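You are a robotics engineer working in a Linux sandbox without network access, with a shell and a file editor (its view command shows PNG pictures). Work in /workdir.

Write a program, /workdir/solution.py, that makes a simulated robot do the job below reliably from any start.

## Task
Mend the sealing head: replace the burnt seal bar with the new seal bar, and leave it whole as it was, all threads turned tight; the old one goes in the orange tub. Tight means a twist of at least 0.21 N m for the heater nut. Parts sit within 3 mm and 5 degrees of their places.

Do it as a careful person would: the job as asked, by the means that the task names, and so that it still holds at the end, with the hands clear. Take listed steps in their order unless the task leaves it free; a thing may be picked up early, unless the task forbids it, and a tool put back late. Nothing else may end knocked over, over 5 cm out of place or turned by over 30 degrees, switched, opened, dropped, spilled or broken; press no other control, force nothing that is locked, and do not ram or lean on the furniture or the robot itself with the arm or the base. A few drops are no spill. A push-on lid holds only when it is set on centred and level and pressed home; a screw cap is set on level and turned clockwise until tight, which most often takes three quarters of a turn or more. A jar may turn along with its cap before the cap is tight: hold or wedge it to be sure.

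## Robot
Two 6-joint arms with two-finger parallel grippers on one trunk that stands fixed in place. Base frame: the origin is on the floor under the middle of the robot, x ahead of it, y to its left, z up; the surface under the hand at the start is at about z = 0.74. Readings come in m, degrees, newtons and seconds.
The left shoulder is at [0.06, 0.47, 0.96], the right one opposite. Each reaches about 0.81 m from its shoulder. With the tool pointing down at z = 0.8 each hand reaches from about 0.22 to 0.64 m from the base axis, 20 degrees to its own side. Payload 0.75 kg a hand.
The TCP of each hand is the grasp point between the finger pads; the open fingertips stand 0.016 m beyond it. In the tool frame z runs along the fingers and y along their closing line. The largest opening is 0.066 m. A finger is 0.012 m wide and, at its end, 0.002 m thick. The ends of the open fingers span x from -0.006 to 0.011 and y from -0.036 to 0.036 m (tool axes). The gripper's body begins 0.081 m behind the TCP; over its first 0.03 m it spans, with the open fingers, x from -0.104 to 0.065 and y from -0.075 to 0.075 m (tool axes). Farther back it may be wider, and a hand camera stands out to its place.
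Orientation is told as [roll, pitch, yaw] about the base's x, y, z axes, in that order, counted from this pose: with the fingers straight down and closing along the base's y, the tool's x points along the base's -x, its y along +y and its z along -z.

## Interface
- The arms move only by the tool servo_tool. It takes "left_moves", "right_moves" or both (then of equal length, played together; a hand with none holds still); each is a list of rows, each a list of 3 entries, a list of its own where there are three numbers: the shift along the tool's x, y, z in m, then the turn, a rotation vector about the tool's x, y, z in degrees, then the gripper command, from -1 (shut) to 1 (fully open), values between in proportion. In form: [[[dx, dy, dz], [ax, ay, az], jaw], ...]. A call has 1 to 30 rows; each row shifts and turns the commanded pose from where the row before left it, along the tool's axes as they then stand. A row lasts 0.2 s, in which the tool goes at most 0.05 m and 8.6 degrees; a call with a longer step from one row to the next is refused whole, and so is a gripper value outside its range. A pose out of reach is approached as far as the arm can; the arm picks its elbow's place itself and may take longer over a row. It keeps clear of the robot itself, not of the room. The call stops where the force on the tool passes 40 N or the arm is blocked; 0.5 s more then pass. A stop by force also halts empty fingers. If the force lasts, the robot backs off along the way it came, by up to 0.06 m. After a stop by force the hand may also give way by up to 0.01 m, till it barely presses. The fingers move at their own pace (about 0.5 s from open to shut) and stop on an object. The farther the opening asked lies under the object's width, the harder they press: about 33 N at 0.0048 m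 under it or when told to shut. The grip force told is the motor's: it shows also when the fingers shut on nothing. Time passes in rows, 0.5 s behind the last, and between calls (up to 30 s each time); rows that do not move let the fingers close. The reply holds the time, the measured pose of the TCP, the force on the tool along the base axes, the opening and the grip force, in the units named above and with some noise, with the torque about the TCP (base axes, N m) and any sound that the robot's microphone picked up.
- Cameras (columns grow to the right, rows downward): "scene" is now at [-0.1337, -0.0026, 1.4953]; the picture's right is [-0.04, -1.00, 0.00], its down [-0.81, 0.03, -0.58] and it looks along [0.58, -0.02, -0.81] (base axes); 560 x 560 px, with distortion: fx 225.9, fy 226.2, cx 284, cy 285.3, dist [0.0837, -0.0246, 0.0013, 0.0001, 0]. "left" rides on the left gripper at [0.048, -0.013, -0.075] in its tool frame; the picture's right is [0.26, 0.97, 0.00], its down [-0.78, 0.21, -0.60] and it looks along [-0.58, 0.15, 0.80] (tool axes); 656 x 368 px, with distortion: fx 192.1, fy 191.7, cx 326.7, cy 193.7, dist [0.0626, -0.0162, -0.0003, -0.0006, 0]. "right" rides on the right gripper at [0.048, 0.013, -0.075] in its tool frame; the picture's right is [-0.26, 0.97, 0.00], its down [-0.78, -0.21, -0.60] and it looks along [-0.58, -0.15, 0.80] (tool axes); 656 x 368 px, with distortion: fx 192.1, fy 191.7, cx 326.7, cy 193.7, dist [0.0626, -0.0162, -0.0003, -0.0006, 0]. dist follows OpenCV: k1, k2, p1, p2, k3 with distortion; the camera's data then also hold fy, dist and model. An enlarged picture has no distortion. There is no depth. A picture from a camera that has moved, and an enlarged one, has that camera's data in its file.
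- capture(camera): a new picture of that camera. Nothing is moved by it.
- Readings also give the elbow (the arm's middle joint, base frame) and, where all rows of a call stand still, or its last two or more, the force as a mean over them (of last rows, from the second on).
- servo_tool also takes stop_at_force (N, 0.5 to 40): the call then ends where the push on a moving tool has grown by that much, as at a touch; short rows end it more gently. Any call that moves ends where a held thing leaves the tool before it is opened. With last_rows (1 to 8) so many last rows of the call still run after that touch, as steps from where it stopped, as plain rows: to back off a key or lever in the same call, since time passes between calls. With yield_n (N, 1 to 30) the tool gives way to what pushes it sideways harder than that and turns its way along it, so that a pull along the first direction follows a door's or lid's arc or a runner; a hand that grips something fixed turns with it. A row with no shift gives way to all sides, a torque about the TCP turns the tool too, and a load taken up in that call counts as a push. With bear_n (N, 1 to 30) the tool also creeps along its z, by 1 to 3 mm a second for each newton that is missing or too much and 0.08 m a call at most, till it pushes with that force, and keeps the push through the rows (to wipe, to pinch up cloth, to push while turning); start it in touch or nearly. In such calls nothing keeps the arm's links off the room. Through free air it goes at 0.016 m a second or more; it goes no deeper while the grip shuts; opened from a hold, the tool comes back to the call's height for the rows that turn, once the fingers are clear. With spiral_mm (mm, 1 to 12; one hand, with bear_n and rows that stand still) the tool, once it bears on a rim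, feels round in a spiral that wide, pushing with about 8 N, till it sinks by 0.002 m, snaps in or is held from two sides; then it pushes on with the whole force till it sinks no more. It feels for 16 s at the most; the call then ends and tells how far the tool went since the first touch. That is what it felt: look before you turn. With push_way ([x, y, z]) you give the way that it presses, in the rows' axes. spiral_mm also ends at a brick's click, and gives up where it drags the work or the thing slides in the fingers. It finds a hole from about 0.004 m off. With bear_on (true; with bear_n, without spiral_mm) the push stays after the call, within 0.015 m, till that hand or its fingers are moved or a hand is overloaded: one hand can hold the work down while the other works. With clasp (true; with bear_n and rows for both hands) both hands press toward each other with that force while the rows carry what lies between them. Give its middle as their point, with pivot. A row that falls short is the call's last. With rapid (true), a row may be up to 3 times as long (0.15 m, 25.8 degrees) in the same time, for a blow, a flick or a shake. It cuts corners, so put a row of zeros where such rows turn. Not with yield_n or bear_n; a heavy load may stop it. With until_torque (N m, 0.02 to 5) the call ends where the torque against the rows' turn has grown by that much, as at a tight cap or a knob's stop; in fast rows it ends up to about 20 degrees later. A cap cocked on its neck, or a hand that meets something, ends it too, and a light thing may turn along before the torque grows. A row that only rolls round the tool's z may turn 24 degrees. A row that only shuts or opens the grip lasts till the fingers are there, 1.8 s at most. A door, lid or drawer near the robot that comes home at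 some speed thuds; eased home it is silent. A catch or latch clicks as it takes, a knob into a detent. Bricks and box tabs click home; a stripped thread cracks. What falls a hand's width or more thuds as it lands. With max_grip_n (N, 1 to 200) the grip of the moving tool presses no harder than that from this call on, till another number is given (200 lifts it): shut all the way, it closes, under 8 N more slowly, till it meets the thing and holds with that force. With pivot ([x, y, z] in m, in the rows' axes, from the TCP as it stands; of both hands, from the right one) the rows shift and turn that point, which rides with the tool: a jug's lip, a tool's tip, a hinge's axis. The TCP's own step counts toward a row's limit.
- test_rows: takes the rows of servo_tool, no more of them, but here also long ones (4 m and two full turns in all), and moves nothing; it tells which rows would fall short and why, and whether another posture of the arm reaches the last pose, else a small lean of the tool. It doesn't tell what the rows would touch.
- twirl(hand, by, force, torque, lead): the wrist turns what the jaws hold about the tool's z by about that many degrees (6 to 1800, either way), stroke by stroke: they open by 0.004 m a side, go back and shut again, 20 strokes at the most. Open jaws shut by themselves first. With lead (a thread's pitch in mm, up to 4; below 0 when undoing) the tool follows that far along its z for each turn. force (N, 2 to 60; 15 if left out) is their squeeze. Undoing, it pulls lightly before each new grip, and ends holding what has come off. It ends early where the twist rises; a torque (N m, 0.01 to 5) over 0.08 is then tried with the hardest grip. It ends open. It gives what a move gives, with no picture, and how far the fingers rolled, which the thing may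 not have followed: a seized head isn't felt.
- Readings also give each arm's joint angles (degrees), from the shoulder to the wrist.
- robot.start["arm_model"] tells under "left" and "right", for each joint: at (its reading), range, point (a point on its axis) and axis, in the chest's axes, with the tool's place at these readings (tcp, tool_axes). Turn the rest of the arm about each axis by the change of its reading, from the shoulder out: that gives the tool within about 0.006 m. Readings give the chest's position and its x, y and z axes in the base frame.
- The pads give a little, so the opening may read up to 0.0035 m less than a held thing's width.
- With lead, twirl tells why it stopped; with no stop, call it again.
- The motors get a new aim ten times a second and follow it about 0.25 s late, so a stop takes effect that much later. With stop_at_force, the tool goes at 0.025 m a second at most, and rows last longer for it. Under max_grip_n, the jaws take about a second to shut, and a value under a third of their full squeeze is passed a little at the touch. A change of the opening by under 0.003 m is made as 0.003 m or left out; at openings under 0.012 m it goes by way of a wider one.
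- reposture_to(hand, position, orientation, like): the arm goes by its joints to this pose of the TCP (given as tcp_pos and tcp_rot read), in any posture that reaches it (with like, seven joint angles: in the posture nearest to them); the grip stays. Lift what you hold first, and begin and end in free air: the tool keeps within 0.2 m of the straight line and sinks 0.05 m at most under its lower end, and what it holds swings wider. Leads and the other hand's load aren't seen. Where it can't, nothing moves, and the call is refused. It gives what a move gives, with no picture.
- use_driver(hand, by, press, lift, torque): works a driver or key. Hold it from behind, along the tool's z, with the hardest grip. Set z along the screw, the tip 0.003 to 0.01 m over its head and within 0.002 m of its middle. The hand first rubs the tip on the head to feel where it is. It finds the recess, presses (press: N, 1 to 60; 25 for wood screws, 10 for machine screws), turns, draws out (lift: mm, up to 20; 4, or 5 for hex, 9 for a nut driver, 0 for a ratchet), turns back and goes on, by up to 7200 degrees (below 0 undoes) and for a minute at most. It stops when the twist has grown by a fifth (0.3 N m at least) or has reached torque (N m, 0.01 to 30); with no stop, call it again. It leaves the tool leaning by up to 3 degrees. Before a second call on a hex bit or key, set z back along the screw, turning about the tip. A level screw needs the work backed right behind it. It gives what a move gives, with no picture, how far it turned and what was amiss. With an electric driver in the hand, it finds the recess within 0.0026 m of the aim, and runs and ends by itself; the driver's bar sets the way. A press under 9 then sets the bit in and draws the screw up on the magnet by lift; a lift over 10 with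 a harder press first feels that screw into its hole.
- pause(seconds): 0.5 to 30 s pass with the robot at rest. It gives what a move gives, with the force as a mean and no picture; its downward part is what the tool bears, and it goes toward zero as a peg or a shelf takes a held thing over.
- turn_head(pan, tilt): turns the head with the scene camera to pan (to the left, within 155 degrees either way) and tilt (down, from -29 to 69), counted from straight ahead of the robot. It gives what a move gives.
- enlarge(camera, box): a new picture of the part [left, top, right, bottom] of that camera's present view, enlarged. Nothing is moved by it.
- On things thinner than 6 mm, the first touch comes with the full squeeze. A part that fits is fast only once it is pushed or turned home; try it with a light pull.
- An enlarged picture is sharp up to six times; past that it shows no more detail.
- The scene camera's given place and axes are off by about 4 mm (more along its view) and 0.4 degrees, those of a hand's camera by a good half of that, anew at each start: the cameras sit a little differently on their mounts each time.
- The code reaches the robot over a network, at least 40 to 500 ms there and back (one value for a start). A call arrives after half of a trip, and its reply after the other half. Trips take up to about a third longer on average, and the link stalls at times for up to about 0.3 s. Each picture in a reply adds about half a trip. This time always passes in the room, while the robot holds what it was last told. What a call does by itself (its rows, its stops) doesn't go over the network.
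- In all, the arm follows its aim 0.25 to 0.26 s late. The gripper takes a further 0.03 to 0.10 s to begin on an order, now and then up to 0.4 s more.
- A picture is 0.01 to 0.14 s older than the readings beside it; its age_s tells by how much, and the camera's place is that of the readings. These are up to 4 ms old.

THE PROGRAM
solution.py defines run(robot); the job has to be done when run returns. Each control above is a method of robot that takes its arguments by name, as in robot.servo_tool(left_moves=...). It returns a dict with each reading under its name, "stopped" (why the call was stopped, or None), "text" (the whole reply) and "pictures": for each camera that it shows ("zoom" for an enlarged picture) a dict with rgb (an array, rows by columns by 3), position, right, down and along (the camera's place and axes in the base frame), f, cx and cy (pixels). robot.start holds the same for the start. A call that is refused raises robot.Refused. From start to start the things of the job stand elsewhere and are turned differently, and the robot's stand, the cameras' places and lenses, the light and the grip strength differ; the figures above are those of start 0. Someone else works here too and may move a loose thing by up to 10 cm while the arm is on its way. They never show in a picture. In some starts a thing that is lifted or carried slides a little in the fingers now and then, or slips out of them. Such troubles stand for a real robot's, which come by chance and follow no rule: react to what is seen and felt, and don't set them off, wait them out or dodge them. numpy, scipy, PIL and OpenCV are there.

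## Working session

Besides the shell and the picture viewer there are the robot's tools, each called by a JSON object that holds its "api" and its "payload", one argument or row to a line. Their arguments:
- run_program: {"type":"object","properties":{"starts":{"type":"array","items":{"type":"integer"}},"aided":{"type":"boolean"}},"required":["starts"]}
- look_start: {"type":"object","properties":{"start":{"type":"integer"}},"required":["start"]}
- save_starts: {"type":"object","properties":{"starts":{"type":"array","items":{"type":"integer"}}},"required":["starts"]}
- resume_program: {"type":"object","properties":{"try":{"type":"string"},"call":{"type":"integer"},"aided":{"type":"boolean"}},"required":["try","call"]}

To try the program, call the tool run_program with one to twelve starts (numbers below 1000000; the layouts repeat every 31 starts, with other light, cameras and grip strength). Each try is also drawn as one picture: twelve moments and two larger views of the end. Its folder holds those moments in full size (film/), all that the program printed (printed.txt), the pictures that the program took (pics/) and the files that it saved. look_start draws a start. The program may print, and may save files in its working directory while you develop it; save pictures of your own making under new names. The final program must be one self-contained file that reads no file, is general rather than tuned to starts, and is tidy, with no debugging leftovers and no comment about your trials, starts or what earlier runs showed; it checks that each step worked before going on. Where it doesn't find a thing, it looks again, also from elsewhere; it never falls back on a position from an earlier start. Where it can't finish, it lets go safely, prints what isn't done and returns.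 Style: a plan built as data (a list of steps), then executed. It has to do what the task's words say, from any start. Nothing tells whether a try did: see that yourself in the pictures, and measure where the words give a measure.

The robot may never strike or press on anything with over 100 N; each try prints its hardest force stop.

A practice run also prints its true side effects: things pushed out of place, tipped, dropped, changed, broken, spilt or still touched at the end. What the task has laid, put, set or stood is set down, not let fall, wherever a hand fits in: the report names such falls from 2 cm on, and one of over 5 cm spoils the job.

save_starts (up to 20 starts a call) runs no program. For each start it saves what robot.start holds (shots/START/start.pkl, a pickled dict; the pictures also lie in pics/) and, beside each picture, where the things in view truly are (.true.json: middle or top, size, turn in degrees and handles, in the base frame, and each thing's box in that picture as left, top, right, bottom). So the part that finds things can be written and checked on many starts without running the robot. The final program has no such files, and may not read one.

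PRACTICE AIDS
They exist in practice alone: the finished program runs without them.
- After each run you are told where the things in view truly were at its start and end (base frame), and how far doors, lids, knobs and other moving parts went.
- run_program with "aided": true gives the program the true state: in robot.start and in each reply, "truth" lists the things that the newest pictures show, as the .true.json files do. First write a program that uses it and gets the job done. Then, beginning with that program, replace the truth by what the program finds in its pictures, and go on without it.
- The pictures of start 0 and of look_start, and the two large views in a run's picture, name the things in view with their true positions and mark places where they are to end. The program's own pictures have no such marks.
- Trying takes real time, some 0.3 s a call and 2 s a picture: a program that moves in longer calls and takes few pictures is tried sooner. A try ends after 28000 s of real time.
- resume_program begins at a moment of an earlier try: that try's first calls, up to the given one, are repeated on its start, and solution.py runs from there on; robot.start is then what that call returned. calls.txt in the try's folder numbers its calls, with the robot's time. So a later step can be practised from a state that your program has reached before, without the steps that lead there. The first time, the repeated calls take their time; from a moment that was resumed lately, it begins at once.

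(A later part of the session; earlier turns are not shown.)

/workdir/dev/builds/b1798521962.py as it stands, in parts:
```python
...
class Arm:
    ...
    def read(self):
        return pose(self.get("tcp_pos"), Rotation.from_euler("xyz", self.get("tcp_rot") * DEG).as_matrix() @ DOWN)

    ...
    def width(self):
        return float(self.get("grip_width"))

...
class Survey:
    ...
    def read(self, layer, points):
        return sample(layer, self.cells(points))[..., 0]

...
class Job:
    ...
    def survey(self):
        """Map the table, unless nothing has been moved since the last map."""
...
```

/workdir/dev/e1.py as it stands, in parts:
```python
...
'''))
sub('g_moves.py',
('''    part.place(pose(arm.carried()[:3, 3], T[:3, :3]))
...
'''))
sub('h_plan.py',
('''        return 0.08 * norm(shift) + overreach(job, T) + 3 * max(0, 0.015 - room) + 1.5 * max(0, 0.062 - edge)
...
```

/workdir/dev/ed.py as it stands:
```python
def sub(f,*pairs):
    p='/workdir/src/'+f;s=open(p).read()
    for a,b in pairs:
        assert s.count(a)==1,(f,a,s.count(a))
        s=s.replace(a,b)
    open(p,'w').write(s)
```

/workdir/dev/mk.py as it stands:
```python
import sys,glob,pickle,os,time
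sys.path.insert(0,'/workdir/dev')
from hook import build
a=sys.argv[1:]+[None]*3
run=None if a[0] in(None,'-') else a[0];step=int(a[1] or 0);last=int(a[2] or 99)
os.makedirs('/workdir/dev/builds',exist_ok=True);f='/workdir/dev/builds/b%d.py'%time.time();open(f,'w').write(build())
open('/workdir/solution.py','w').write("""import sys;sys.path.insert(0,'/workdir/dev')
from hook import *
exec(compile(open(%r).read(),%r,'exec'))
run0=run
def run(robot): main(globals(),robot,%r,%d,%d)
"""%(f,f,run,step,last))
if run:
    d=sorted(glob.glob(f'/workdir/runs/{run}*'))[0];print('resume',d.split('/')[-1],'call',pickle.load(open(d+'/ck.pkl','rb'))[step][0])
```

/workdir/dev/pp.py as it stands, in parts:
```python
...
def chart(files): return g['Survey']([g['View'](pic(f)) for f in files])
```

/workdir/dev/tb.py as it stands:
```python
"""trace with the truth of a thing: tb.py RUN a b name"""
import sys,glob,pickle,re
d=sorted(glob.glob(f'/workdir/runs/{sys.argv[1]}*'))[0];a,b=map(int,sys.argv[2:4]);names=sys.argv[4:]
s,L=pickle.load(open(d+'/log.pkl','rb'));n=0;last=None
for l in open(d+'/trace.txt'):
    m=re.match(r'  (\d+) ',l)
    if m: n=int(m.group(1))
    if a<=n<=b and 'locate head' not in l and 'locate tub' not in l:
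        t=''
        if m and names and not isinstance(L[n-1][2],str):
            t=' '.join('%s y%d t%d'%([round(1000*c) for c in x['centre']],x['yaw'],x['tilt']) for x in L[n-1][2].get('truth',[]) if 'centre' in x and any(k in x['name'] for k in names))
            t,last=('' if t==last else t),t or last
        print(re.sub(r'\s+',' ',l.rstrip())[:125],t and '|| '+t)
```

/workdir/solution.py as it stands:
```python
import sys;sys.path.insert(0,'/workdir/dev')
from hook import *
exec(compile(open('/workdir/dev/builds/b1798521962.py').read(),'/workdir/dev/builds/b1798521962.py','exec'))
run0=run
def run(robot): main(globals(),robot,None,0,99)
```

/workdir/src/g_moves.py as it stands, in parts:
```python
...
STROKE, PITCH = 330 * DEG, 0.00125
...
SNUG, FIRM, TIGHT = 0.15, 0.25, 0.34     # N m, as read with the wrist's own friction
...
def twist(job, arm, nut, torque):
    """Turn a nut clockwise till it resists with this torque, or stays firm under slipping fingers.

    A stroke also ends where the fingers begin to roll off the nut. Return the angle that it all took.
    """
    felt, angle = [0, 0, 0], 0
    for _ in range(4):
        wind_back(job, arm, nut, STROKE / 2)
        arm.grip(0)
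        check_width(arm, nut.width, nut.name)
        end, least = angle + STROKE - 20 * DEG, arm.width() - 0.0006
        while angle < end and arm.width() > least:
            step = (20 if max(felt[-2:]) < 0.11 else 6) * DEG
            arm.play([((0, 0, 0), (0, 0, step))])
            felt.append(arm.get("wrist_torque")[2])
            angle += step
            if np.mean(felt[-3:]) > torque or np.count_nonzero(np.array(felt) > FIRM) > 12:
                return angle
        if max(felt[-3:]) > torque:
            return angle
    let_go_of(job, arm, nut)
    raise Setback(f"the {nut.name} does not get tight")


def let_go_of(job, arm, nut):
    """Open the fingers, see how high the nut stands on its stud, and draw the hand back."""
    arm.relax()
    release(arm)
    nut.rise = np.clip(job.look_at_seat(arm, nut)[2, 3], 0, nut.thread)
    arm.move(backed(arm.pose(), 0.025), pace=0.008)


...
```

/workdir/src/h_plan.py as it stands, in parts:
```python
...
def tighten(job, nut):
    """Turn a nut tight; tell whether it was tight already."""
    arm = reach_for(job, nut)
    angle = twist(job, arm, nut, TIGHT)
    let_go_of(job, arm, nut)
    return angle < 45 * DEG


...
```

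{"api": "run_program", "payload": {
  "starts": [111,113,117,118,120,121,122,123,124,125,126,127],
  "aided": true
}}

```text
start 111: the program ran to its end; ended at 1008 s after 727 calls; force stops 0; side effects: none; picture: runs/046_start111/film.png
truly, at the start (base frame, m): head carrier middle [0.433, -0.076, 0.778], turned -122.0 degrees; new seal bar middle [0.308, 0.221, 0.758], turned -110.0 degrees; heater block middle [0.433, -0.076, 0.795], turned -122.0 degrees; heater nut middle [0.462, -0.03, 0.809], turned -122.0 degrees; heater nut middle [0.404, -0.122, 0.809], turned -122.0 degrees; burnt seal bar middle [0.433, -0.076, 0.772], turned -122.0 degrees; orange tub top [0.42, -0.324, 0.743], turned -62.0 degrees; orange tub middle [0.42, -0.324, 0.757], turned -62.0 degrees; repair kit board middle [0.43, 0.281, 0.744], turned -98.0 degrees; leaflet middle [0.742, -0.055, 0.873], turned -75.0 degrees
truly, at the end (base frame, m): head carrier middle [0.428, -0.071, 0.778], turned -121.0 degrees; new seal bar middle [0.429, -0.071, 0.772], turned -121.0 degrees; heater block middle [0.429, -0.072, 0.795], turned -121.0 degrees; heater nut middle [0.456, -0.024, 0.809], turned -129.0 degrees; heater nut middle [0.401, -0.117, 0.809], turned 132.0 degrees; burnt seal bar middle [0.42, -0.329, 0.754], turned 118.0 degrees; orange tub top [0.42, -0.324, 0.743], turned -62.0 degrees; orange tub middle [0.42, -0.324, 0.757], turned -62.0 degrees; repair kit board middle [0.43, 0.281, 0.744], turned -98.0 degrees
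  trouble: the heater block is not where it was [10:326]
The sealing head is mended. [21:727]
calls 727 real 1900

start 113: the program ran to its end; ended at 1139 s after 762 calls; force stops 0; side effects: none; picture: runs/046_start113/film.png
truly, at the start (base frame, m): head carrier middle [0.332, 0.098, 0.778], turned -113.0 degrees; new seal bar middle [0.338, 0.302, 0.758], turned -87.0 degrees; heater block middle [0.332, 0.098, 0.795], turned -113.0 degrees; heater nut middle [0.353, 0.148, 0.809], turned -113.0 degrees; heater nut middle [0.311, 0.048, 0.809], turned -113.0 degrees; burnt seal bar middle [0.332, 0.098, 0.772], turned -113.0 degrees; orange tub top [0.357, -0.216, 0.743], turned -90.0 degrees; repair kit board middle [0.372, 0.386, 0.744], turned -96.0 degrees; orange tub middle [0.357, -0.216, 0.757], turned -90.0 degrees; air filter middle [0.66, 0.46, 0.747], turned 96.0 degrees; leaflet middle [0.67, 0.092, 0.873], turned -91.0 degrees
truly, at the end (base frame, m): head carrier middle [0.327, 0.099, 0.778], turned -112.0 degrees; new seal bar middle [0.328, 0.098, 0.772], turned -112.0 degrees; heater block middle [0.327, 0.099, 0.795], turned -112.0 degrees; heater nut middle [0.348, 0.149, 0.809], turned -131.0 degrees; heater nut middle [0.307, 0.049, 0.809], turned 175.0 degrees; burnt seal bar middle [0.359, -0.213, 0.754], turned -89.0 degrees; orange tub top [0.357, -0.216, 0.743], turned -90.0 degrees; repair kit board middle [0.372, 0.386, 0.744], turned -96.0 degrees; orange tub middle [0.357, -0.216, 0.757], turned -90.0 degrees; air filter middle [0.66, 0.46, 0.747], turned 96.0 degrees
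The sealing head is mended. [21:762]
calls 762 real 1988

start 117: the program ran to its end; ended at 1129 s after 768 calls; force stops 0; side effects: none; picture: runs/046_start117/film.png
truly, at the start (base frame, m): head carrier middle [0.362, -0.058, 0.778], turned -116.0 degrees; new seal bar middle [0.425, 0.205, 0.758], turned 20.0 degrees; heater block middle [0.362, -0.058, 0.795], turned -116.0 degrees; heater nut middle [0.386, -0.01, 0.809], turned -116.0 degrees; heater nut middle [0.338, -0.107, 0.809], turned -116.0 degrees; burnt seal bar middle [0.362, -0.058, 0.772], turned -116.0 degrees; orange tub top [0.36, -0.296, 0.743], turned -83.0 degrees; orange tub middle [0.36, -0.296, 0.757], turned -83.0 degrees; repair kit board middle [0.386, 0.275, 0.744], turned -101.0 degrees
truly, at the end (base frame, m): head carrier middle [0.36, -0.054, 0.778], turned -116.0 degrees; new seal bar middle [0.36, -0.054, 0.772], turned -116.0 degrees; heater block middle [0.36, -0.054, 0.795], turned -115.0 degrees; heater nut middle [0.383, -0.006, 0.809], turned -174.0 degrees; heater nut middle [0.337, -0.103, 0.809], turned -49.0 degrees; burnt seal bar middle [0.36, -0.295, 0.754], turned -83.0 degrees; orange tub top [0.36, -0.296, 0.743], turned -83.0 degrees; orange tub middle [0.36, -0.296, 0.757], turned -83.0 degrees; repair kit board middle [0.386, 0.275, 0.744], turned -101.0 degrees; air filter middle [0.66, 0.36, 0.747], turned 96.0 degrees
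  trouble: the left nut does not show in the hand [14:486]
The sealing head is mended. [21:768]
calls 768 real 1998

start 118: the program ran to its end; ended at 1124 s after 750 calls; force stops 0; side effects: none; picture: runs/046_start118/film.png
truly, at the start (base frame, m): head carrier middle [0.417, -0.08, 0.778], turned -77.0 degrees; new seal bar middle [0.356, 0.185, 0.757], turned -144.0 degrees; heater block middle [0.417, -0.08, 0.795], turned -77.0 degrees; heater nut middle [0.405, -0.027, 0.809], turned -77.0 degrees; heater nut middle [0.43, -0.132, 0.809], turned -77.0 degrees; burnt seal bar middle [0.417, -0.08, 0.772], turned -77.0 degrees; orange tub top [0.465, -0.277, 0.743], turned -80.0 degrees; orange tub middle [0.465, -0.277, 0.757], turned -80.0 degrees; repair kit board middle [0.496, 0.301, 0.744], turned -92.0 degrees
truly, at the end (base frame, m): head carrier middle [0.411, -0.073, 0.778], turned -77.0 degrees; new seal bar middle [0.412, -0.072, 0.772], turned 103.0 degrees; heater block middle [0.412, -0.074, 0.795], turned -77.0 degrees; heater nut middle [0.399, -0.02, 0.809], turned -133.0 degrees; heater nut middle [0.423, -0.125, 0.809], turned -127.0 degrees; burnt seal bar middle [0.468, -0.277, 0.754], turned -80.0 degrees; orange tub top [0.465, -0.277, 0.743], turned -80.0 degrees; orange tub middle [0.465, -0.277, 0.757], turned -80.0 degrees; repair kit board middle [0.496, 0.301, 0.744], turned -92.0 degrees
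  trouble: the new bar is not where it was [9:285]
The sealing head is mended. [21:750]
calls 750 real 1975

start 120: the program ran to its end; ended at 1078 s after 765 calls; force stops 0; side effects: none; picture: runs/046_start120/film.png
truly, at the start (base frame, m): head carrier middle [0.452, 0.064, 0.778], turned -71.0 degrees; new seal bar middle [0.622, 0.103, 0.75], turned -148.0 degrees; heater block middle [0.452, 0.064, 0.795], turned -71.0 degrees; heater nut middle [0.435, 0.116, 0.809], turned -71.0 degrees; heater nut middle [0.47, 0.013, 0.809], turned -71.0 degrees; burnt seal bar middle [0.452, 0.064, 0.772], turned -71.0 degrees; orange tub top [0.513, -0.223, 0.743], turned -106.0 degrees; orange tub middle [0.513, -0.223, 0.757], turned -106.0 degrees
truly, at the end (base frame, m): head carrier middle [0.456, 0.064, 0.778], turned -71.0 degrees; new seal bar middle [0.455, 0.064, 0.772], turned 109.0 degrees; heater block middle [0.456, 0.064, 0.795], turned -72.0 degrees; heater nut middle [0.438, 0.115, 0.809], turned -115.0 degrees; heater nut middle [0.473, 0.013, 0.809], turned -42.0 degrees; burnt seal bar middle [0.514, -0.223, 0.754], turned -106.0 degrees; orange tub top [0.513, -0.223, 0.743], turned -106.0 degrees; repair kit board middle [0.495, 0.4, 0.744], turned -90.0 degrees; orange tub middle [0.513, -0.223, 0.757], turned -106.0 degrees
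truly, parts that move: heat sealer arm turns from 0 (shut) to 22 (open) degrees: -0 at the start, -0 to -0 on the way, -0 at the end
  stop 17 stopped in row 12 (left hand): the arm was blocked; the commanded pose is now the measured one [2:16]
  trouble: the head is not yet within reach [2:21]
The sealing head is mended. [21:765]
calls 765 real 1944

start 121: the program ran to its end; ended at 1255 s after 751 calls; force stops 0; side effects: none; picture: runs/046_start121/film.png
truly, at the start (base frame, m): head carrier middle [0.517, -0.125, 0.778], turned -128.0 degrees; new seal bar middle [0.56, 0.128, 0.75], turned 34.0 degrees; heater block middle [0.517, -0.125, 0.795], turned -128.0 degrees; heater nut middle [0.551, -0.083, 0.809], turned -128.0 degrees; heater nut middle [0.484, -0.167, 0.809], turned -128.0 degrees; burnt seal bar middle [0.517, -0.125, 0.772], turned -128.0 degrees; orange tub top [0.454, -0.329, 0.743], turned -90.0 degrees; orange tub middle [0.454, -0.329, 0.757], turned -90.0 degrees; repair kit board middle [0.465, 0.299, 0.744], turned -80.0 degrees; leaflet middle [0.742, -0.012, 0.873], turned -90.0 degrees
truly, at the end (base frame, m): head carrier middle [0.519, -0.127, 0.778], turned -129.0 degrees; new seal bar middle [0.519, -0.126, 0.772], turned -129.0 degrees; heater block middle [0.52, -0.127, 0.795], turned -129.0 degrees; heater nut middle [0.553, -0.084, 0.809], turned -155.0 degrees; heater nut middle [0.486, -0.169, 0.809], turned -58.0 degrees; burnt seal bar middle [0.453, -0.332, 0.754], turned -90.0 degrees; orange tub top [0.454, -0.329, 0.743], turned -90.0 degrees; orange tub middle [0.454, -0.329, 0.757], turned -90.0 degrees; repair kit board middle [0.465, 0.299, 0.744], turned -80.0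 degrees
truly, parts that move: heat sealer arm turns from 0 (shut) to 22 (open) degrees: -0 at the start, -0 to -0 on the way, -0 at the end
The sealing head is mended. [21:751]
calls 751 real 2037

start 122: the program ran to its end; ended at 1236 s after 803 calls; force stops 0; side effects: none; picture: runs/046_start122/film.png
truly, at the start (base frame, m): head carrier middle [0.462, 0.077, 0.778], turned -156.0 degrees; new seal bar middle [0.612, 0.183, 0.756], turned 37.0 degrees; heater block middle [0.462, 0.077, 0.795], turned -156.0 degrees; heater nut middle [0.511, 0.099, 0.809], turned -156.0 degrees; heater nut middle [0.412, 0.055, 0.809], turned -156.0 degrees; burnt seal bar middle [0.462, 0.077, 0.772], turned -156.0 degrees; orange tub top [0.528, -0.284, 0.743], turned -91.0 degrees; orange tub middle [0.528, -0.284, 0.757], turned -91.0 degrees; repair kit board middle [0.546, 0.346, 0.744], turned -99.0 degrees
truly, at the end (base frame, m): head carrier middle [0.464, 0.077, 0.778], turned -157.0 degrees; new seal bar middle [0.464, 0.077, 0.772], turned 22.0 degrees; heater block middle [0.463, 0.076, 0.795], turned -157.0 degrees; heater nut middle [0.513, 0.098, 0.809], turned 61.0 degrees; heater nut middle [0.414, 0.056, 0.809], turned -149.0 degrees; burnt seal bar middle [0.528, -0.284, 0.754], turned -91.0 degrees; orange tub top [0.528, -0.284, 0.743], turned -91.0 degrees; repair kit board middle [0.546, 0.346, 0.744], turned -99.0 degrees; orange tub middle [0.528, -0.284, 0.757], turned -91.0 degrees
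  stop 279 stopped in row 30 (right hand): the held thing left the tool; the commanded pose is now the measured one [8:278]
  trouble: the right arm was stopped on its way [8:279]
  trouble: the new bar is not where it was [9:322]
The sealing head is mended. [21:803]
calls 803 real 2094

start 123: the program ran to its end; ended at 1041 s after 774 calls; force stops 0; side effects: none; picture: runs/046_start123/film.png
truly, at the start (base frame, m): head carrier middle [0.403, -0.107, 0.778], turned -115.0 degrees; new seal bar middle [0.432, 0.086, 0.75], turned -101.0 degrees; heater block middle [0.403, -0.107, 0.795], turned -115.0 degrees; heater nut middle [0.426, -0.058, 0.809], turned -115.0 degrees; heater nut middle [0.381, -0.156, 0.809], turned -115.0 degrees; burnt seal bar middle [0.403, -0.107, 0.772], turned -115.0 degrees; orange tub top [0.377, -0.304, 0.743], turned -90.0 degrees; orange tub middle [0.377, -0.304, 0.757], turned -90.0 degrees; repair kit board middle [0.356, 0.295, 0.744], turned -92.0 degrees; leaflet middle [0.671, -0.035, 0.873], turned -73.0 degrees
truly, at the end (base frame, m): head carrier middle [0.402, -0.103, 0.778], turned -114.0 degrees; new seal bar middle [0.402, -0.103, 0.772], turned -115.0 degrees; heater block middle [0.402, -0.102, 0.795], turned -114.0 degrees; heater nut middle [0.424, -0.054, 0.809], turned -122.0 degrees; heater nut middle [0.38, -0.152, 0.809], turned -62.0 degrees; burnt seal bar middle [0.381, -0.301, 0.754], turned -89.0 degrees; orange tub top [0.377, -0.304, 0.743], turned -90.0 degrees; orange tub middle [0.377, -0.304, 0.757], turned -90.0 degrees; repair kit board middle [0.356, 0.295, 0.744], turned -92.0 degrees; air filter middle [0.66, 0.36, 0.747], turned 96.0 degrees
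The sealing head is mended. [21:774]
calls 774 real 1890

start 124: the program ran to its end; ended at 1209 s after 840 calls; force stops 0; side effects: none; picture: runs/046_start124/film.png
truly, at the start (base frame, m): head carrier middle [0.444, 0.085, 0.778], turned -135.0 degrees; new seal bar middle [0.374, 0.333, 0.758], turned -7.0 degrees; heater block middle [0.444, 0.085, 0.795], turned -135.0 degrees; heater nut middle [0.482, 0.123, 0.809], turned -135.0 degrees; heater nut middle [0.405, 0.047, 0.809], turned -135.0 degrees; burnt seal bar middle [0.444, 0.085, 0.772], turned -135.0 degrees; orange tub top [0.469, -0.193, 0.743], turned -61.0 degrees; orange tub middle [0.469, -0.193, 0.757], turned -61.0 degrees; repair kit board middle [0.397, 0.381, 0.744], turned -83.0 degrees; leaflet middle [0.72, 0.081, 0.873], turned -84.0 degrees
truly, at the end (base frame, m): head carrier middle [0.444, 0.084, 0.778], turned -134.0 degrees; new seal bar middle [0.445, 0.084, 0.772], turned -134.0 degrees; heater block middle [0.444, 0.083, 0.795], turned -134.0 degrees; heater nut middle [0.482, 0.123, 0.809], turned -150.0 degrees; heater nut middle [0.406, 0.045, 0.809], turned 115.0 degrees; burnt seal bar middle [0.47, -0.192, 0.754], turned -61.0 degrees; orange tub top [0.469, -0.193, 0.743], turned -61.0 degrees; repair kit board middle [0.397, 0.38, 0.744], turned -83.0 degrees; orange tub middle [0.469, -0.193, 0.757], turned -61.0 degrees
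  trouble: the nuts do not stay tight [19:784]
The sealing head is mended. [21:840]
calls 840 real 2044

start 125: the program did not end by itself; ended at 1049 s after 786 calls; force stops 0; side effects: none; picture: runs/046_start125/film.png
truly, at the start (base frame, m): head carrier middle [0.401, 0.031, 0.778], turned -50.0 degrees; new seal bar middle [0.34, 0.331, 0.754], turned 146.0 degrees; heater block middle [0.401, 0.031, 0.795], turned -50.0 degrees; heater nut middle [0.367, 0.072, 0.809], turned -50.0 degrees; heater nut middle [0.435, -0.011, 0.809], turned -50.0 degrees; burnt seal bar middle [0.401, 0.031, 0.772], turned -50.0 degrees; orange tub top [0.463, -0.211, 0.743], turned -94.0 degrees; orange tub middle [0.463, -0.211, 0.757], turned -94.0 degrees
truly, at the end (base frame, m): head carrier middle [0.354, -0.007, 0.778], turned -56.0 degrees; new seal bar middle [0.354, -0.006, 0.772], turned 124.0 degrees; heater block middle [0.354, -0.008, 0.795], turned -56.0 degrees; heater nut middle [0.324, 0.038, 0.809], turned -141.0 degrees; heater nut middle [0.384, -0.052, 0.809], turned -107.0 degrees; burnt seal bar middle [0.463, -0.21, 0.754], turned -93.0 degrees; orange tub top [0.463, -0.211, 0.743], turned -94.0 degrees; orange tub middle [0.463, -0.211, 0.757], turned -94.0 degrees; repair kit board middle [0.493, 0.396, 0.744], turned -86.0 degrees; leaflet middle [0.766, 0.042, 0.873], turned -94.0 degrees
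  trouble: the new bar does not show in the hand [9:301]

start 126: the program ran to its end; ended at 1091 s after 755 calls; force stops 0; side effects: none; picture: runs/046_start126/film.png
truly, at the start (base frame, m): head carrier middle [0.503, 0.131, 0.778], turned -20.0 degrees; new seal bar middle [0.428, 0.382, 0.758], turned 81.0 degrees; heater block middle [0.503, 0.131, 0.795], turned -20.0 degrees; heater nut middle [0.452, 0.149, 0.809], turned -20.0 degrees; heater nut middle [0.554, 0.112, 0.809], turned -20.0 degrees; orange tub top [0.45, -0.194, 0.743], turned -102.0 degrees; repair kit board middle [0.458, 0.424, 0.744], turned -100.0 degrees; orange tub middle [0.45, -0.194, 0.757], turned -102.0 degrees
truly, at the end (base frame, m): head carrier middle [0.505, 0.127, 0.778], turned -20.0 degrees; new seal bar middle [0.504, 0.128, 0.772], turned 160.0 degrees; heater block middle [0.505, 0.128, 0.795], turned -20.0 degrees; heater nut middle [0.454, 0.146, 0.809], turned 39.0 degrees; heater nut middle [0.555, 0.109, 0.809], turned 118.0 degrees; burnt seal bar middle [0.453, -0.192, 0.754], turned 78.0 degrees; orange tub top [0.45, -0.194, 0.743], turned -102.0 degrees; repair kit board middle [0.458, 0.424, 0.744], turned -100.0 degrees; orange tub middle [0.45, -0.194, 0.757], turned -102.0 degrees
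The sealing head is mended. [21:755]
calls 755 real 1953

start 127: the program ran to its end; ended at 1122 s after 762 calls; force stops 0; side effects: none; picture: runs/046_start127/film.png
truly, at the start (base frame, m): head carrier middle [0.378, 0.089, 0.778], turned -38.0 degrees; new seal bar middle [0.396, 0.293, 0.758], turned -113.0 degrees; heater block middle [0.378, 0.089, 0.795], turned -38.0 degrees; heater nut middle [0.336, 0.122, 0.809], turned -38.0 degrees; heater nut middle [0.421, 0.056, 0.809], turned -38.0 degrees; burnt seal bar middle [0.378, 0.089, 0.772], turned -38.0 degrees; orange tub top [0.386, -0.213, 0.743], turned -94.0 degrees; repair kit board middle [0.373, 0.391, 0.744], turned -95.0 degrees; orange tub middle [0.386, -0.213, 0.757], turned -94.0 degrees; leaflet middle [0.7, 0.057, 0.873], turned -78.0 degrees
truly, at the end (base frame, m): head carrier middle [0.373, 0.085, 0.778], turned -39.0 degrees; new seal bar middle [0.373, 0.085, 0.772], turned -39.0 degrees; heater block middle [0.374, 0.085, 0.795], turned -39.0 degrees; heater nut middle [0.331, 0.119, 0.809], turned -118.0 degrees; heater nut middle [0.415, 0.051, 0.809], turned 78.0 degrees; burnt seal bar middle [0.385, -0.21, 0.754], turned -94.0 degrees; orange tub top [0.386, -0.213, 0.743], turned -94.0 degrees; repair kit board middle [0.373, 0.391, 0.744], turned -95.0 degrees; orange tub middle [0.386, -0.213, 0.757], turned -94.0 degrees; air filter middle [0.66, 0.46, 0.747], turned 96.0 degrees
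The sealing head is mended. [21:762]
calls 762 real 1952
```

```bash
cd /workdir; ls -la runs/046_start125 | grep -v "v[0-9]*.jpg" | head -20; tail -5 runs/046_start125/calls.txt | cut -c1-250; tail -8 runs/046_start125/trace.txt | cut -c1-200; cat runs/046_start125/printed.txt | tail; free -m; df -h /workdir /tmp; nproc
```

```text
total 10840
drwxr-xr-x   4 agent agent    4096 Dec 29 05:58 .
drwxr-xr-x 143 agent agent    4096 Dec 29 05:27 ..
-rw-r--r--   1 agent agent   17238 Jan  1  1970 calls.txt
drwxr-xr-x   2 agent agent    4096 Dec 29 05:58 film
-rw-r--r--   1 agent agent 1266141 Jan  1  1970 film.png
drwxr-xr-x   2 agent agent   20480 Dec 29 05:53 pics
-rw-r--r--   1 agent agent      57 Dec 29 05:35 printed.txt
-rw-r--r--   1 agent agent     230 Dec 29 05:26 solution.py
-rw-r--r--   1 agent agent   40984 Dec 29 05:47 trace.txt
782 1026.0 s servo_tool
783 1037.2 s servo_tool
784 1042.2 s servo_tool
785 1048.9 s servo_tool
786 1049.3 s enlarge
  748 see head 0.77 [1.8 1.5 1.4] [0.3 0.3 0.3]
  749 seat left nut rise 1.4 0.78 [ 0.1  0.6 -0.4] [-0.1  0.1  0. ]
      in hand [ 1.1 -1.4 23. ]
  752 l st [322.  40. 825.] e [ 1.3 -0.8  0.2 -0.7 -0.7 -0.1] F [ 1. -1. -1.] w 0.0382
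  761 see head 0.76 [0.5 0.5 0.2] [ 0.3 -0.  -0.1]
  762 seat left nut rise 1.2 0.79 [-0.2  0.5 -0.1] [-0.   0.   0.1]
      in hand [-5.8 -4.2 24.3]
  765 l st [320.  38. 825.] e [-0.  -2.4 -0.6 -0.5 -0.4  0. ] F [-2.  4.  2.]
  trouble: the new bar does not show in the hand [9:301]
               total        used        free      shared  buff/cache   available
Mem:            3984         428        2442          13        1381        3555
Swap:              0           0           0
Filesystem      Size  Used Avail Use% Mounted on
/dev/vda        252G   23G   59G  28% /
/dev/vda        252G   23G   59G  28% /
2
```

```bash
cd /workdir; du -sh runs/046_start12[4-6]/log.pkl runs; tail -45 runs/046_start125/calls.txt | tr '\n' ';'; dmesg 2>/dev/null | tail -5; grep -n "step 1[6-9]\|step 2" runs/046_start125/trace.txt; ls -la --time-style=full-iso runs/046_start125/v7[6-9]* runs/046_start125/pics | tail -8; ls -la --time-style=full-iso runs/046_start125/v7[6-9]*;  ls -la --time-style=full-iso runs/046_start12?/log.pkl
```

```text
176M	runs/046_start124/log.pkl
159M	runs/046_start126/log.pkl
20G	runs
742 968.7 s servo_tool;743 969.5 s servo_tool;744 970.3 s servo_tool;745 971.1 s servo_tool;746 971.9 s servo_tool;747 974.0 s servo_tool;748 974.0 s enlarge;749 974.4 s enlarge;750 975.3 s servo_tool;751 976.1 s servo_tool;752 976.9 s servo_tool;753 977.7 s servo_tool;754 978.7 s servo_tool;755 979.5 s servo_tool;756 980.3 s servo_tool;757 981.0 s servo_tool;758 981.8 s servo_tool;759 982.6 s servo_tool;760 984.0 s servo_tool;761 984.1 s enlarge;762 984.5 s enlarge;763 985.5 s servo_tool;764 986.3 s servo_tool;765 987.1 s servo_tool;766 987.9 s servo_tool;767 988.8 s servo_tool;768 989.6 s servo_tool;769 990.4 s servo_tool;770 991.2 s servo_tool;771 992.0 s servo_tool;772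 993.0 s servo_tool;773 993.0 s enlarge;774 993.4 s enlarge;775 995.1 s servo_tool;776 996.1 s servo_tool;777 999.3 s servo_tool;778 1003.4 s servo_tool;779 1003.4 s enlarge;780 1005.2 s servo_tool;781 1005.3 s enlarge;782 1026.0 s servo_tool;783 1037.2 s servo_tool;784 1042.2 s servo_tool;785 1048.9 s servo_tool;786 1049.3 s enlarge;13: [step 2 call 9 t 6.7]
521: [step 16 call 600 t 821.7]
546: [step 17 call 641 t 860.2]
568: [step 18 call 676 t 894.3]
590: [step 19 call 707 t 926.5]
-rw-r--r-- 1 agent agent    203 1970-01-01 00:00:00.000000000 +0000 829_zoom.json
-rw-r--r-- 1 agent agent 346536 1970-01-01 00:00:00.000000000 +0000 829_zoom.png
-rw-r--r-- 1 agent agent    199 1970-01-01 00:00:00.000000000 +0000 834_zoom.json
-rw-r--r-- 1 agent agent 277902 1970-01-01 00:00:00.000000000 +0000 834_zoom.png
-rw-r--r-- 1 agent agent    200 1970-01-01 00:00:00.000000000 +0000 836_zoom.json
-rw-r--r-- 1 agent agent 280154 1970-01-01 00:00:00.000000000 +0000 836_zoom.png
-rw-r--r-- 1 agent agent    204 1970-01-01 00:00:00.000000000 +0000 842_zoom.json
-rw-r--r-- 1 agent agent 285829 1970-01-01 00:00:00.000000000 +0000 842_zoom.png
-rw-r--r-- 1 agent agent 29244 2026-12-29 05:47:11.160059253 +0000 runs/046_start125/v761.jpg
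-rw-r--r-- 1 agent agent 16511 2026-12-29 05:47:11.855836812 +0000 runs/046_start125/v762.jpg
-rw-r--r-- 1 agent agent 33844 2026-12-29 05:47:22.233700932 +0000 runs/046_start125/v773.jpg
-rw-r--r-- 1 agent agent 16826 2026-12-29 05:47:22.902991844 +0000 runs/046_start125/v774.jpg
-rw-r--r-- 1 agent agent 76579 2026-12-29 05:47:30.985071760 +0000 runs/046_start125/v779.jpg
-rw-r--r-- 1 agent agent 79100 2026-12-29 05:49:21.284214369 +0000 runs/046_start125/v781.jpg
-rw-r--r-- 1 agent agent 179557488 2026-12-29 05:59:01.228232300 +0000 runs/046_start120/log.pkl
-rw-r--r-- 1 agent agent 169351973 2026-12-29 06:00:57.024235881 +0000 runs/046_start121/log.pkl
-rw-r--r-- 1 agent agent 191243467 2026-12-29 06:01:51.516237566 +0000 runs/046_start122/log.pkl
-rw-r--r-- 1 agent agent 176014424 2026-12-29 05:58:49.592231941 +0000 runs/046_start123/log.pkl
-rw-r--r-- 1 agent agent 183567200 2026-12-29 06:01:20.820236616 +0000 runs/046_start124/log.pkl
-rw-r--r-- 1 agent agent 166382786 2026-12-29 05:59:12.880232661 +0000 runs/046_start126/log.pkl
-rw-r--r-- 1 agent agent 172475774 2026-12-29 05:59:08.416232523 +0000 runs/046_start127/log.pkl
```

```bash
cd /workdir/dev; grep -n "step 1[6-9]\|step 2[01]\|twist\|felt\|trouble" ../runs/046_start124/trace.txt | cut -c1-230; python3 tb.py 046_start125 290 330 2>&1 | head -3; sed -n '/step 9 /,/step 10 /p' ../runs/046_start125/trace.txt | cut -c1-150 | head -40
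```

```text
300:  felt 344 stopped in row 2 (right hand): it sank and bears again, or is held from two sides; the commanded pose is now the measured one
301:  felt 344 ['the right tool went since the first touch:[0.0019, 0.0009, -0.0343]']
476: [step 16 call 548 t 801.1]
489:      twist angle 278
490:      felt 5 6 4 -3 9 3 2 6 1 -3 5 0 12 16 16 19 | grip 33.5 []
501: [step 17 call 591 t 844.6]
516:      twist angle 310
517:      felt 2 5 5 8 7 3 8 4 6 1 1 9 8 16 31 37 31 32 43 | grip 32.5 []
523: [step 18 call 636 t 890.5]
538:      twist angle 62
539:      felt 15 20 24 30 25 30 37 41 | grip 33.0 []
545: [step 19 call 666 t 925.0]
560:      twist angle 50
561:      felt 30 32 30 32 40 34 | grip 33.4 []
580:      twist angle 62
581:      felt 38 37 25 33 26 33 41 36 | grip 33.1 []
600:      twist angle 50
601:      felt 32 34 28 33 41 32 | grip 32.8 []
620:      twist angle 56
621:      felt 39 31 27 33 23 39 43 | grip 32.8 []
626:  trouble: the nuts do not stay tight
643:      twist angle 44
644:      felt 30 33 32 31 40 | grip 33.5 []
650: [step 20 call 814 t 1162.5]
656: [step 21 call 818 t 1166.0]
Traceback (most recent call last):
  File "/workdir/dev/tb.py", line 4, in <module>
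    s,L=pickle.load(open(d+'/log.pkl','rb'));n=0;last=None
```

```bash
cd /workdir/dev; python3 tb.py 046_start117 478 505 nut | cut -c1-200; python3 tb.py 046_start111 320 340 block | cut -c1-200; grep -h "locate head" ../runs/046*/trace.txt | awk '{print $4,$5,$6,$7,$8,$9,$10,$11,$12}' | sort | head -12
```

```text
 478 l st [319. 206. 768.] e [ 0.2 -0.4 -0.1 0.3 0.4 0.3] F [-6. 3. 1.] w 0.0481 || [319, 209, 757] y-48 t0 [316, -55, 810] y-112 t0
 480 l mv [320. 206. 777.] e [ 0.8 0.5 -4.4 0.7 0.3 -0.2] F [-1. -0. -5.] w 0.0279 || [318, 208, 766] y-49 t1 [316, -55, 810] y-112 t0
 481 l mv [319. 207. 780.] e [-0.8 1.1 -1.4 0.3 0.3 0.1] F [ 0. 1. -5.] w 0.0279 || [317, 209, 768] y-49 t1 [316, -55, 810] y-112 t0
 482 load 0.73 [ 0.5 -1.8 0.3] [-0. 0.1 -0. ] || [317, 209, 769] y-49 t1 [316, -55, 810] y-112 t0
 held [ 0.7 -1.8 20.2] tilt 0.8 
 483 l mv [330. 23. 857.] e [-1.1 -1.1 2.2 -0.5 -0.1 0. ] F [-6. 10. -1.] w 0.0283 || [333, 25, 833] y-160 t1 [316, -55, 810] y-112 t0
 484 see head 0.69 [-2.4 -8.7 0.2] [ 0.2 -0.4 -0.5] 
 485 l mv [344. 40. 847.] e [-8.3 -7.4 2.6 -0.6 0.3 -0.7] F [ 1. -13. 0.] w 0.0283 || [346, 39, 822] y-162 t13 [316, -55, 810] y-112 t0
 486 load 0.32 [ 5.1 -1.5 5.4] [ 0. 0.3 -0. ] || [346, 39, 823] y-162 t13 [316, -55, 810] y-112 t0
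 held [ 0.7 -1.8 20.2] tilt 0.8 
 trouble: the left nut does not show in the hand 
 488 l mv [419. 201. 782.] e [ 1.7 5.6 -0.9 0.2 -0.5 -0.4] F [ 6. -6. -4.] w 0.0281 || [423, 198, 762] y-49 t61 [316, -55, 810] y-112 t0
 489 load 0.28 [ 5.9 -0.8 5.4] [0. 0.2 0. ] || [423, 198, 762] y-48 t61 [316, -55, 810] y-112 t0
 held [ 0.7 -1.8 20.2] tilt 0.8 
 490 l mv! [426. 196. 780.] e [ 8.7 0.5 16.3 -0.7 -1.5 0.2] F [-8. 10. 20.] w 0.0285 || [429, 194, 760] y-43 t40 [316, -55, 810] y-112 t0
 493 l mv [426. 197. 815.] e [-0.8 0.9 0.1 0. 0.2 0.1] F [-1. -0. -4.] w 0.0384 || [436, 190, 757] y-40 t0 [316, -55, 810] y-112 t0
 494 see left nut 0.67 [ 10.1 0.7 -12. ] [0.2 0.3 3.7] 
 495 l mv [425. 198. 869.] e [-0.4 1.6 -1.1 -0. 0. -0. ] F [-2. 1. -6.] w 0.0384 
 496 l mv [280. 440. 952.] e [ 0.1 -0. 2.1 0.1 0.2 0. ] F [ 7. -2. -0.] w 0.0384 
 499 locate left nut [(1.16, [439, 188]), (0.85, [439, 188])] [434. 190. 748.] 
 500 l mv [435. 189. 857.] e [ 0.6 -0.3 3.9 -0.2 -0.1 0.4] F [-6. 5. -0.] w 0.0483 
 501 see left nut 0.74 [ 0.3 0.8 -0.2] [ 0.4 -0.5 1.8] 
 502 l mv [432. 190. 800.] e [-2.4 0.2 1.8 0.1 0.3 -0.2] F [ 2. -1. 3.] w 0.0483 
 503 see left nut 0.74 [ 0.8 -0.3 -0.8] [-0. 0. -0.8] 
 504 l mv [435. 189. 788.] e [-0.3 -0.9 -0.4 0. 0.1 0.3] F [-8. 5. 2.] w 0.0483 
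 504 l st [435. 189. 788.] e [-0.3 -0.9 -0.4 0. 0.1 0.3] F [-8. 5. 2.] w 0.0483 
 505 l mv [434. 190. 765.] e [-1.7 0.5 -1.9 0.1 0.1 0.1] F [ 2. -2. 3.] w 0.0483 
 322 locate heater block [(1.09, [434, -181]), (0.89, [433, -181])] [ 439. -179. 739.] || [435, -184, 753] y150 t0
 323 r mv [ 437. -179. 848.] e [-2.1 -0.1 3.4 0.1 -0.2 0.4] F [-5. -4. 1.] w 0.0474 
 324 see heater block 0.67 [ 0.9 -0.3 -0.1] [-0.6 -0.4 -0.3] 
 325 r mv [ 439. -177. 790.] e [-0.2 1.4 0.2 0.2 -0.2 0.2] F [-0. 0. 3.] w 0.0474 || [486, -182, 753] y151 t0
 326 see heater block 0.11 [-0.1 -0.1 0.2] [-0.8 0.2 1.1] 
 trouble: the heater block is not where it was 
 327 r mv [ 439. -177. 871.] e [ 0.7 0.3 0.6 0. 0. -0.1] F [ 1. 0. -3.] w 0.0474 
 328 r mv [ 282. -441. 948.] e [ 2. -1. -1.7 -0.1 -0.1 -0.2] F [ 6. 1. -0.] w 0.0474 
 332 r mv [ 281. -442. 948.] e [-0.9 -0.5 -0.2 -0.1 0.1 -0.1] F [-2. -1. -1.] w 0.066 
 333 r mv [ 501. -235. 861.] e [-2.5 0.3 0.5 -0.1 0.3 -0. ] F [-8. -4. -1.] w 0.066 
 335 r mv [ 427. -198. 860.] e [ 0.6 0.9 0.3 0.2 -0.3 0.5] F [ 8. 6. -1.] w 0.066 
 337 r mv [ 463. -122. 861.] e [-0.3 -0.3 1.4 0. 0.3 0.1] F [-8. -7. 0.] w 0.066 
 338 examine heater block [ 485. -179. 753.] support 210 at [ 489. -177. 751.] roll 1 yaw 151 47s || true [([486, -182, 753], 
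 338 locate heater block [(1.14, [485, -179]), (1.07, [484, -179])] [ 489. -177. 738.] 
 339 r mv [ 489. -178. 845.] e [ 0.2 -0.2 0.7 -0.1 0. -0.1] F [10. 7. -2.] w 0.0479 
 340 see heater block 0.71 [ 0.1 -1.5 0.7] [-1.1 -0. 0. ] 
[(0.64, [343, 1])] [346. 5. 740.]   
[(0.69, [343, 2])] [347. 5. 740.]   
[(0.72, [338, 2])] [340. 4. 740.]   
[(0.74, [343, 2])] [346. 3. 740.]   
[(0.76, [338, 3])] [339. 4. 740.]   
[(0.76, [343, 2]), (0.25, [436, -211])] [346. 3. 740.]
[(0.79, [394, 16])] [392. 11. 740.]   
[(0.81, [343, -3])] [340. -3. 740.]   
[(0.81, [350, 6])] [344. 1. 740.]   
[(0.81, [350, 6])] [346. 1. 740.]   
[(0.81, [397, 53]), (0.35, [604, 137])] [396. 54. 740.]
[(0.82, [394, 16])] [392. 11. 740.]   
```

```bash
cd /workdir/dev; cat > e2.py <<'E'
from ed import sub
sub('g_moves.py',
('''    A stroke also ends where the fingers begin to roll off the nut. Return the angle that it all took.
    """
    felt, angle = [0, 0, 0], 0
''','''    A stroke also ends where the fingers begin to roll off the nut. Return the angle that went easily.
    """
    felt, easy = [0, 0, 0], 0
'''),
('''        end, least = angle + STROKE - 20 * DEG, arm.width() - 0.0006
        while angle < end and arm.width() > least:
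''','''        angle, least = 0, arm.width() - 0.0006
        while angle < STROKE - 20 * DEG and arm.width() > least:
'''),
('''            angle += step
            if np.mean(felt[-3:]) > torque or np.count_nonzero(np.array(felt) > FIRM) > 12:
                return angle
        if max(felt[-3:]) > torque:
            return angle
''','''            angle, easy = angle + step, easy + step * (felt[-1] < FIRM)
            if np.mean(felt[-3:]) > torque or np.count_nonzero(np.array(felt) > FIRM) > 12:
                return easy
        if max(felt[-3:]) > torque:
            return easy
'''))
sub('h_plan.py',
('''    angle = twist(job, arm, nut, TIGHT)
    let_go_of(job, arm, nut)
    return angle < 45 * DEG
''','''    easy = twist(job, arm, nut, TIGHT)
    let_go_of(job, arm, nut)
    return easy < 30 * DEG
'''))
E
python3 e2.py; cat mkx.py; python3 tb.py 044_start117 228 242 nut | cut -c1-200; for d in ../runs/046*; do echo $d; sed -n '/step 17 /,$p' $d/trace.txt | grep "felt" | cut -c1-100; done | head -60
```

```text
"""mkx.py RUN STEP LAST extra.py : like mk.py, with extra code run after the build"""
import sys,subprocess
print(subprocess.run(['python3','/workdir/dev/mk.py']+sys.argv[1:4],capture_output=True,text=True).stdout,end='')
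s=open('/workdir/solution.py').read()
open('/workdir/solution.py','w').write(s.replace('run0=run\n',open(sys.argv[4]).read()+'\nrun0=run\n'))
 228 r mv [308. -55. 850.] e [-0.2 -0.1 2.4 0.2 -0.1 -0. ] F [ 1. 2. -4.] w 0.0283 || [320, 210, 757] y-21 t0 [308, -53, 840] y-114 t1
 229 load 0.67 [1. 1.7 0.4] [-0. 0. 0.] || [320, 210, 757] y-21 t0 [307, -53, 840] y-114 t1
 held [ 0.4 1.7 19.4] tilt 0.1 
 stop 230 stopped in row 15 (right hand): the held thing left the tool; the commanded pose is now the measured one 
 230 r mv [ 289. -109. 811.] e [ 21.5 62.8 30.2 -0.1 -0.1 -12.8] F [-0. -0. -0.] w 0.0 || [320, 210, 757] y-21 t0 [192, -93, 749] y-85 t180
 trouble: the right arm was stopped on its way 
 233 r mv [ 291. -107. 883.] e [ 1.8 2. 12.6 1.2 -0.8 -0.4] F [ 1. -1. -4.] w 0.0101 
 234 anchor right True 
 235 r mv [ 276. -441. 949.] e [-3.6 -0.6 -1.2 -0.2 0.1 0.1] F [ 5. 1. -0.] w 0.0101 
 239 r mv [ 275. -442. 949.] e [-0.9 -1.3 -0.2 0.1 0.2 -0.3] F [-0. 1. -1.] w 0.0659 
 240 r mv [372. -69. 863.] e [-0.6 -2.9 3.1 0.1 -0.3 -0.5] F [-6. -8. -1.] w 0.0659 
 241 see head 0.68 [ 2.6 -1.6 0.5] [-0.2 0. -0.3] 
../runs/046_start111
      felt 3 3 6 1 7 6 2 -1 5 -2 5 28 40 34 37 | grip 32.5 []
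      felt 19 17 23 26 29 31 28 37 35 30 38 | grip 33.1 []
      felt 33 41 40 | grip 32.7 []
../runs/046_start113
      felt -3 6 0 4 10 3 3 8 6 -1 4 14 22 31 36 34 18 40 25 35 42 33 | grip 33.2 []
      felt 16 22 25 27 21 28 33 29 36 40 | grip 32.9 []
      felt 38 33 34 | grip 32.8 []
../runs/046_start117
      felt 7 6 4 8 3 3 3 0 1 0 8 -1 1 18 27 29 39 42 | grip 33.1 []
      felt 17 19 18 23 23 28 32 28 27 35 38 28 49 | grip 32.7 []
      felt 34 39 40 | grip 32.9 []
../runs/046_start118
      felt 3 1 5 3 7 4 2 2 5 5 3 6 6 7 12 19 28 36 41 | grip 33.0 []
      felt 19 18 18 22 29 28 35 28 34 41 | grip 32.5 []
      felt 30 42 32 | grip 32.9 []
../runs/046_start120
      felt 4 3 -1 0 4 4 3 2 2 4 7 11 22 33 29 34 31 28 38 36 37 | grip 33.8 []
      felt 16 19 22 23 26 23 29 31 38 42 | grip 33.2 []
      felt 34 36 47 | grip 33.2 []
../runs/046_start121
      felt 6 6 7 6 5 7 6 6 6 9 1 10 31 37 37 | grip 32.9 []
      felt 15 23 23 24 26 29 28 35 42 | grip 33.2 []
      felt 34 33 31 43 | grip 32.9 []
../runs/046_start122
      felt 9 6 9 4 2 7 4 8 4 3 7 16 25 32 29 29 35 25 37 34 28 44 | grip 32.7 []
      felt 19 21 20 28 29 26 27 34 40 34 | grip 32.8 []
      felt 34 38 46 | grip 32.7 []
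../runs/046_start123
      felt 6 7 7 5 2 7 5 7 6 9 6 9 32 33 43 | grip 33.0 []
      felt 20 21 21 18 28 29 36 30 28 41 35 | grip 32.8 []
      felt 34 33 40 | grip 33.3 []
../runs/046_start124
      felt 2 5 5 8 7 3 8 4 6 1 1 9 8 16 31 37 31 32 43 | grip 32.5 []
      felt 15 20 24 30 25 30 37 41 | grip 33.0 []
      felt 30 32 30 32 40 34 | grip 33.4 []
      felt 38 37 25 33 26 33 41 36 | grip 33.1 []
      felt 32 34 28 33 41 32 | grip 32.8 []
      felt 39 31 27 33 23 39 43 | grip 32.8 []
      felt 30 33 32 31 40 | grip 33.5 []
../runs/046_start125
      felt 6 6 10 10 8 5 2 4 -1 6 5 7 3 1 7 36 | grip 32.9 []
      felt 20 22 24 28 24 35 34 43 | grip 32.7 []
      felt 28 32 30 31 39 39 | grip 32.8 []
../runs/046_start126
      felt 2 3 1 5 3 7 -2 4 3 6 6 10 26 33 39 36 | grip 32.8 []
      felt 20 21 24 27 26 31 25 30 42 36 | grip 33.5 []
      felt 35 28 35 32 35 36 | grip 32.9 []
      felt 40 30 36 | grip 33.2 []
../runs/046_start127
      felt 9 8 5 10 5 3 1 5 5 5 8 5 4 7 9 8 2 7 7 6 2 1 7 5 24 27 28 35 36 29 39 | grip 32.7 []
      felt 27 34 43 | grip 33.0 []
      felt 33 34 27 38 39 | grip 32.3 []
```

```bash
cd /workdir/dev; cat > x_strip.py <<'E'
import hook
_restore=hook.restore
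def restore2(job,S):
    _restore(job,S)
    for a in job.arms.values(): a.command,a.anchored,a.load=a.read(),False,None
    n=job.things['right nut'];n.fitted,n.rise,n.pose=False,0.0,None
    job.survey();n.before=job.chart.colour.copy()
hook.restore=restore2
E
python3 mkx.py 044_start117 6 6 x_strip.py
```

```text
resume 044_start117 call 212
```

{"api": "resume_program", "payload": {
  "try": "044_start117",
  "call": 235,
  "aided": true
}}

```text
start 117: the program ran to its end; ended at 598 s after 63 calls; force stops 0; side effects: none; picture: runs/047_start117/film.png
truly, at the start (base frame, m): head carrier middle [0.362, -0.058, 0.778], turned -116.0 degrees; new seal bar middle [0.425, 0.205, 0.758], turned 20.0 degrees; heater block middle [0.362, -0.058, 0.795], turned -116.0 degrees; heater nut middle [0.386, -0.01, 0.809], turned -116.0 degrees; heater nut middle [0.338, -0.107, 0.809], turned -116.0 degrees; burnt seal bar middle [0.362, -0.058, 0.772], turned -116.0 degrees; orange tub top [0.36, -0.296, 0.743], turned -83.0 degrees; orange tub middle [0.36, -0.296, 0.757], turned -83.0 degrees; repair kit board middle [0.386, 0.275, 0.744], turned -101.0 degrees
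truly, at the end (base frame, m): head carrier middle [0.329, -0.002, 0.778], turned -112.0 degrees; new seal bar middle [0.425, 0.205, 0.758], turned 20.0 degrees; heater block middle [0.329, -0.002, 0.795], turned -111.0 degrees; heater nut middle [0.32, 0.21, 0.757], turned -21.0 degrees; heater nut middle [0.192, -0.093, 0.749], turned -85.0 degrees; burnt seal bar middle [0.329, -0.002, 0.772], turned -111.0 degrees; orange tub top [0.36, -0.296, 0.743], turned -83.0 degrees; orange tub middle [0.36, -0.296, 0.757], turned -83.0 degrees; repair kit board middle [0.386, 0.275, 0.744], turned -101.0 degrees
calls 275 real 312
```

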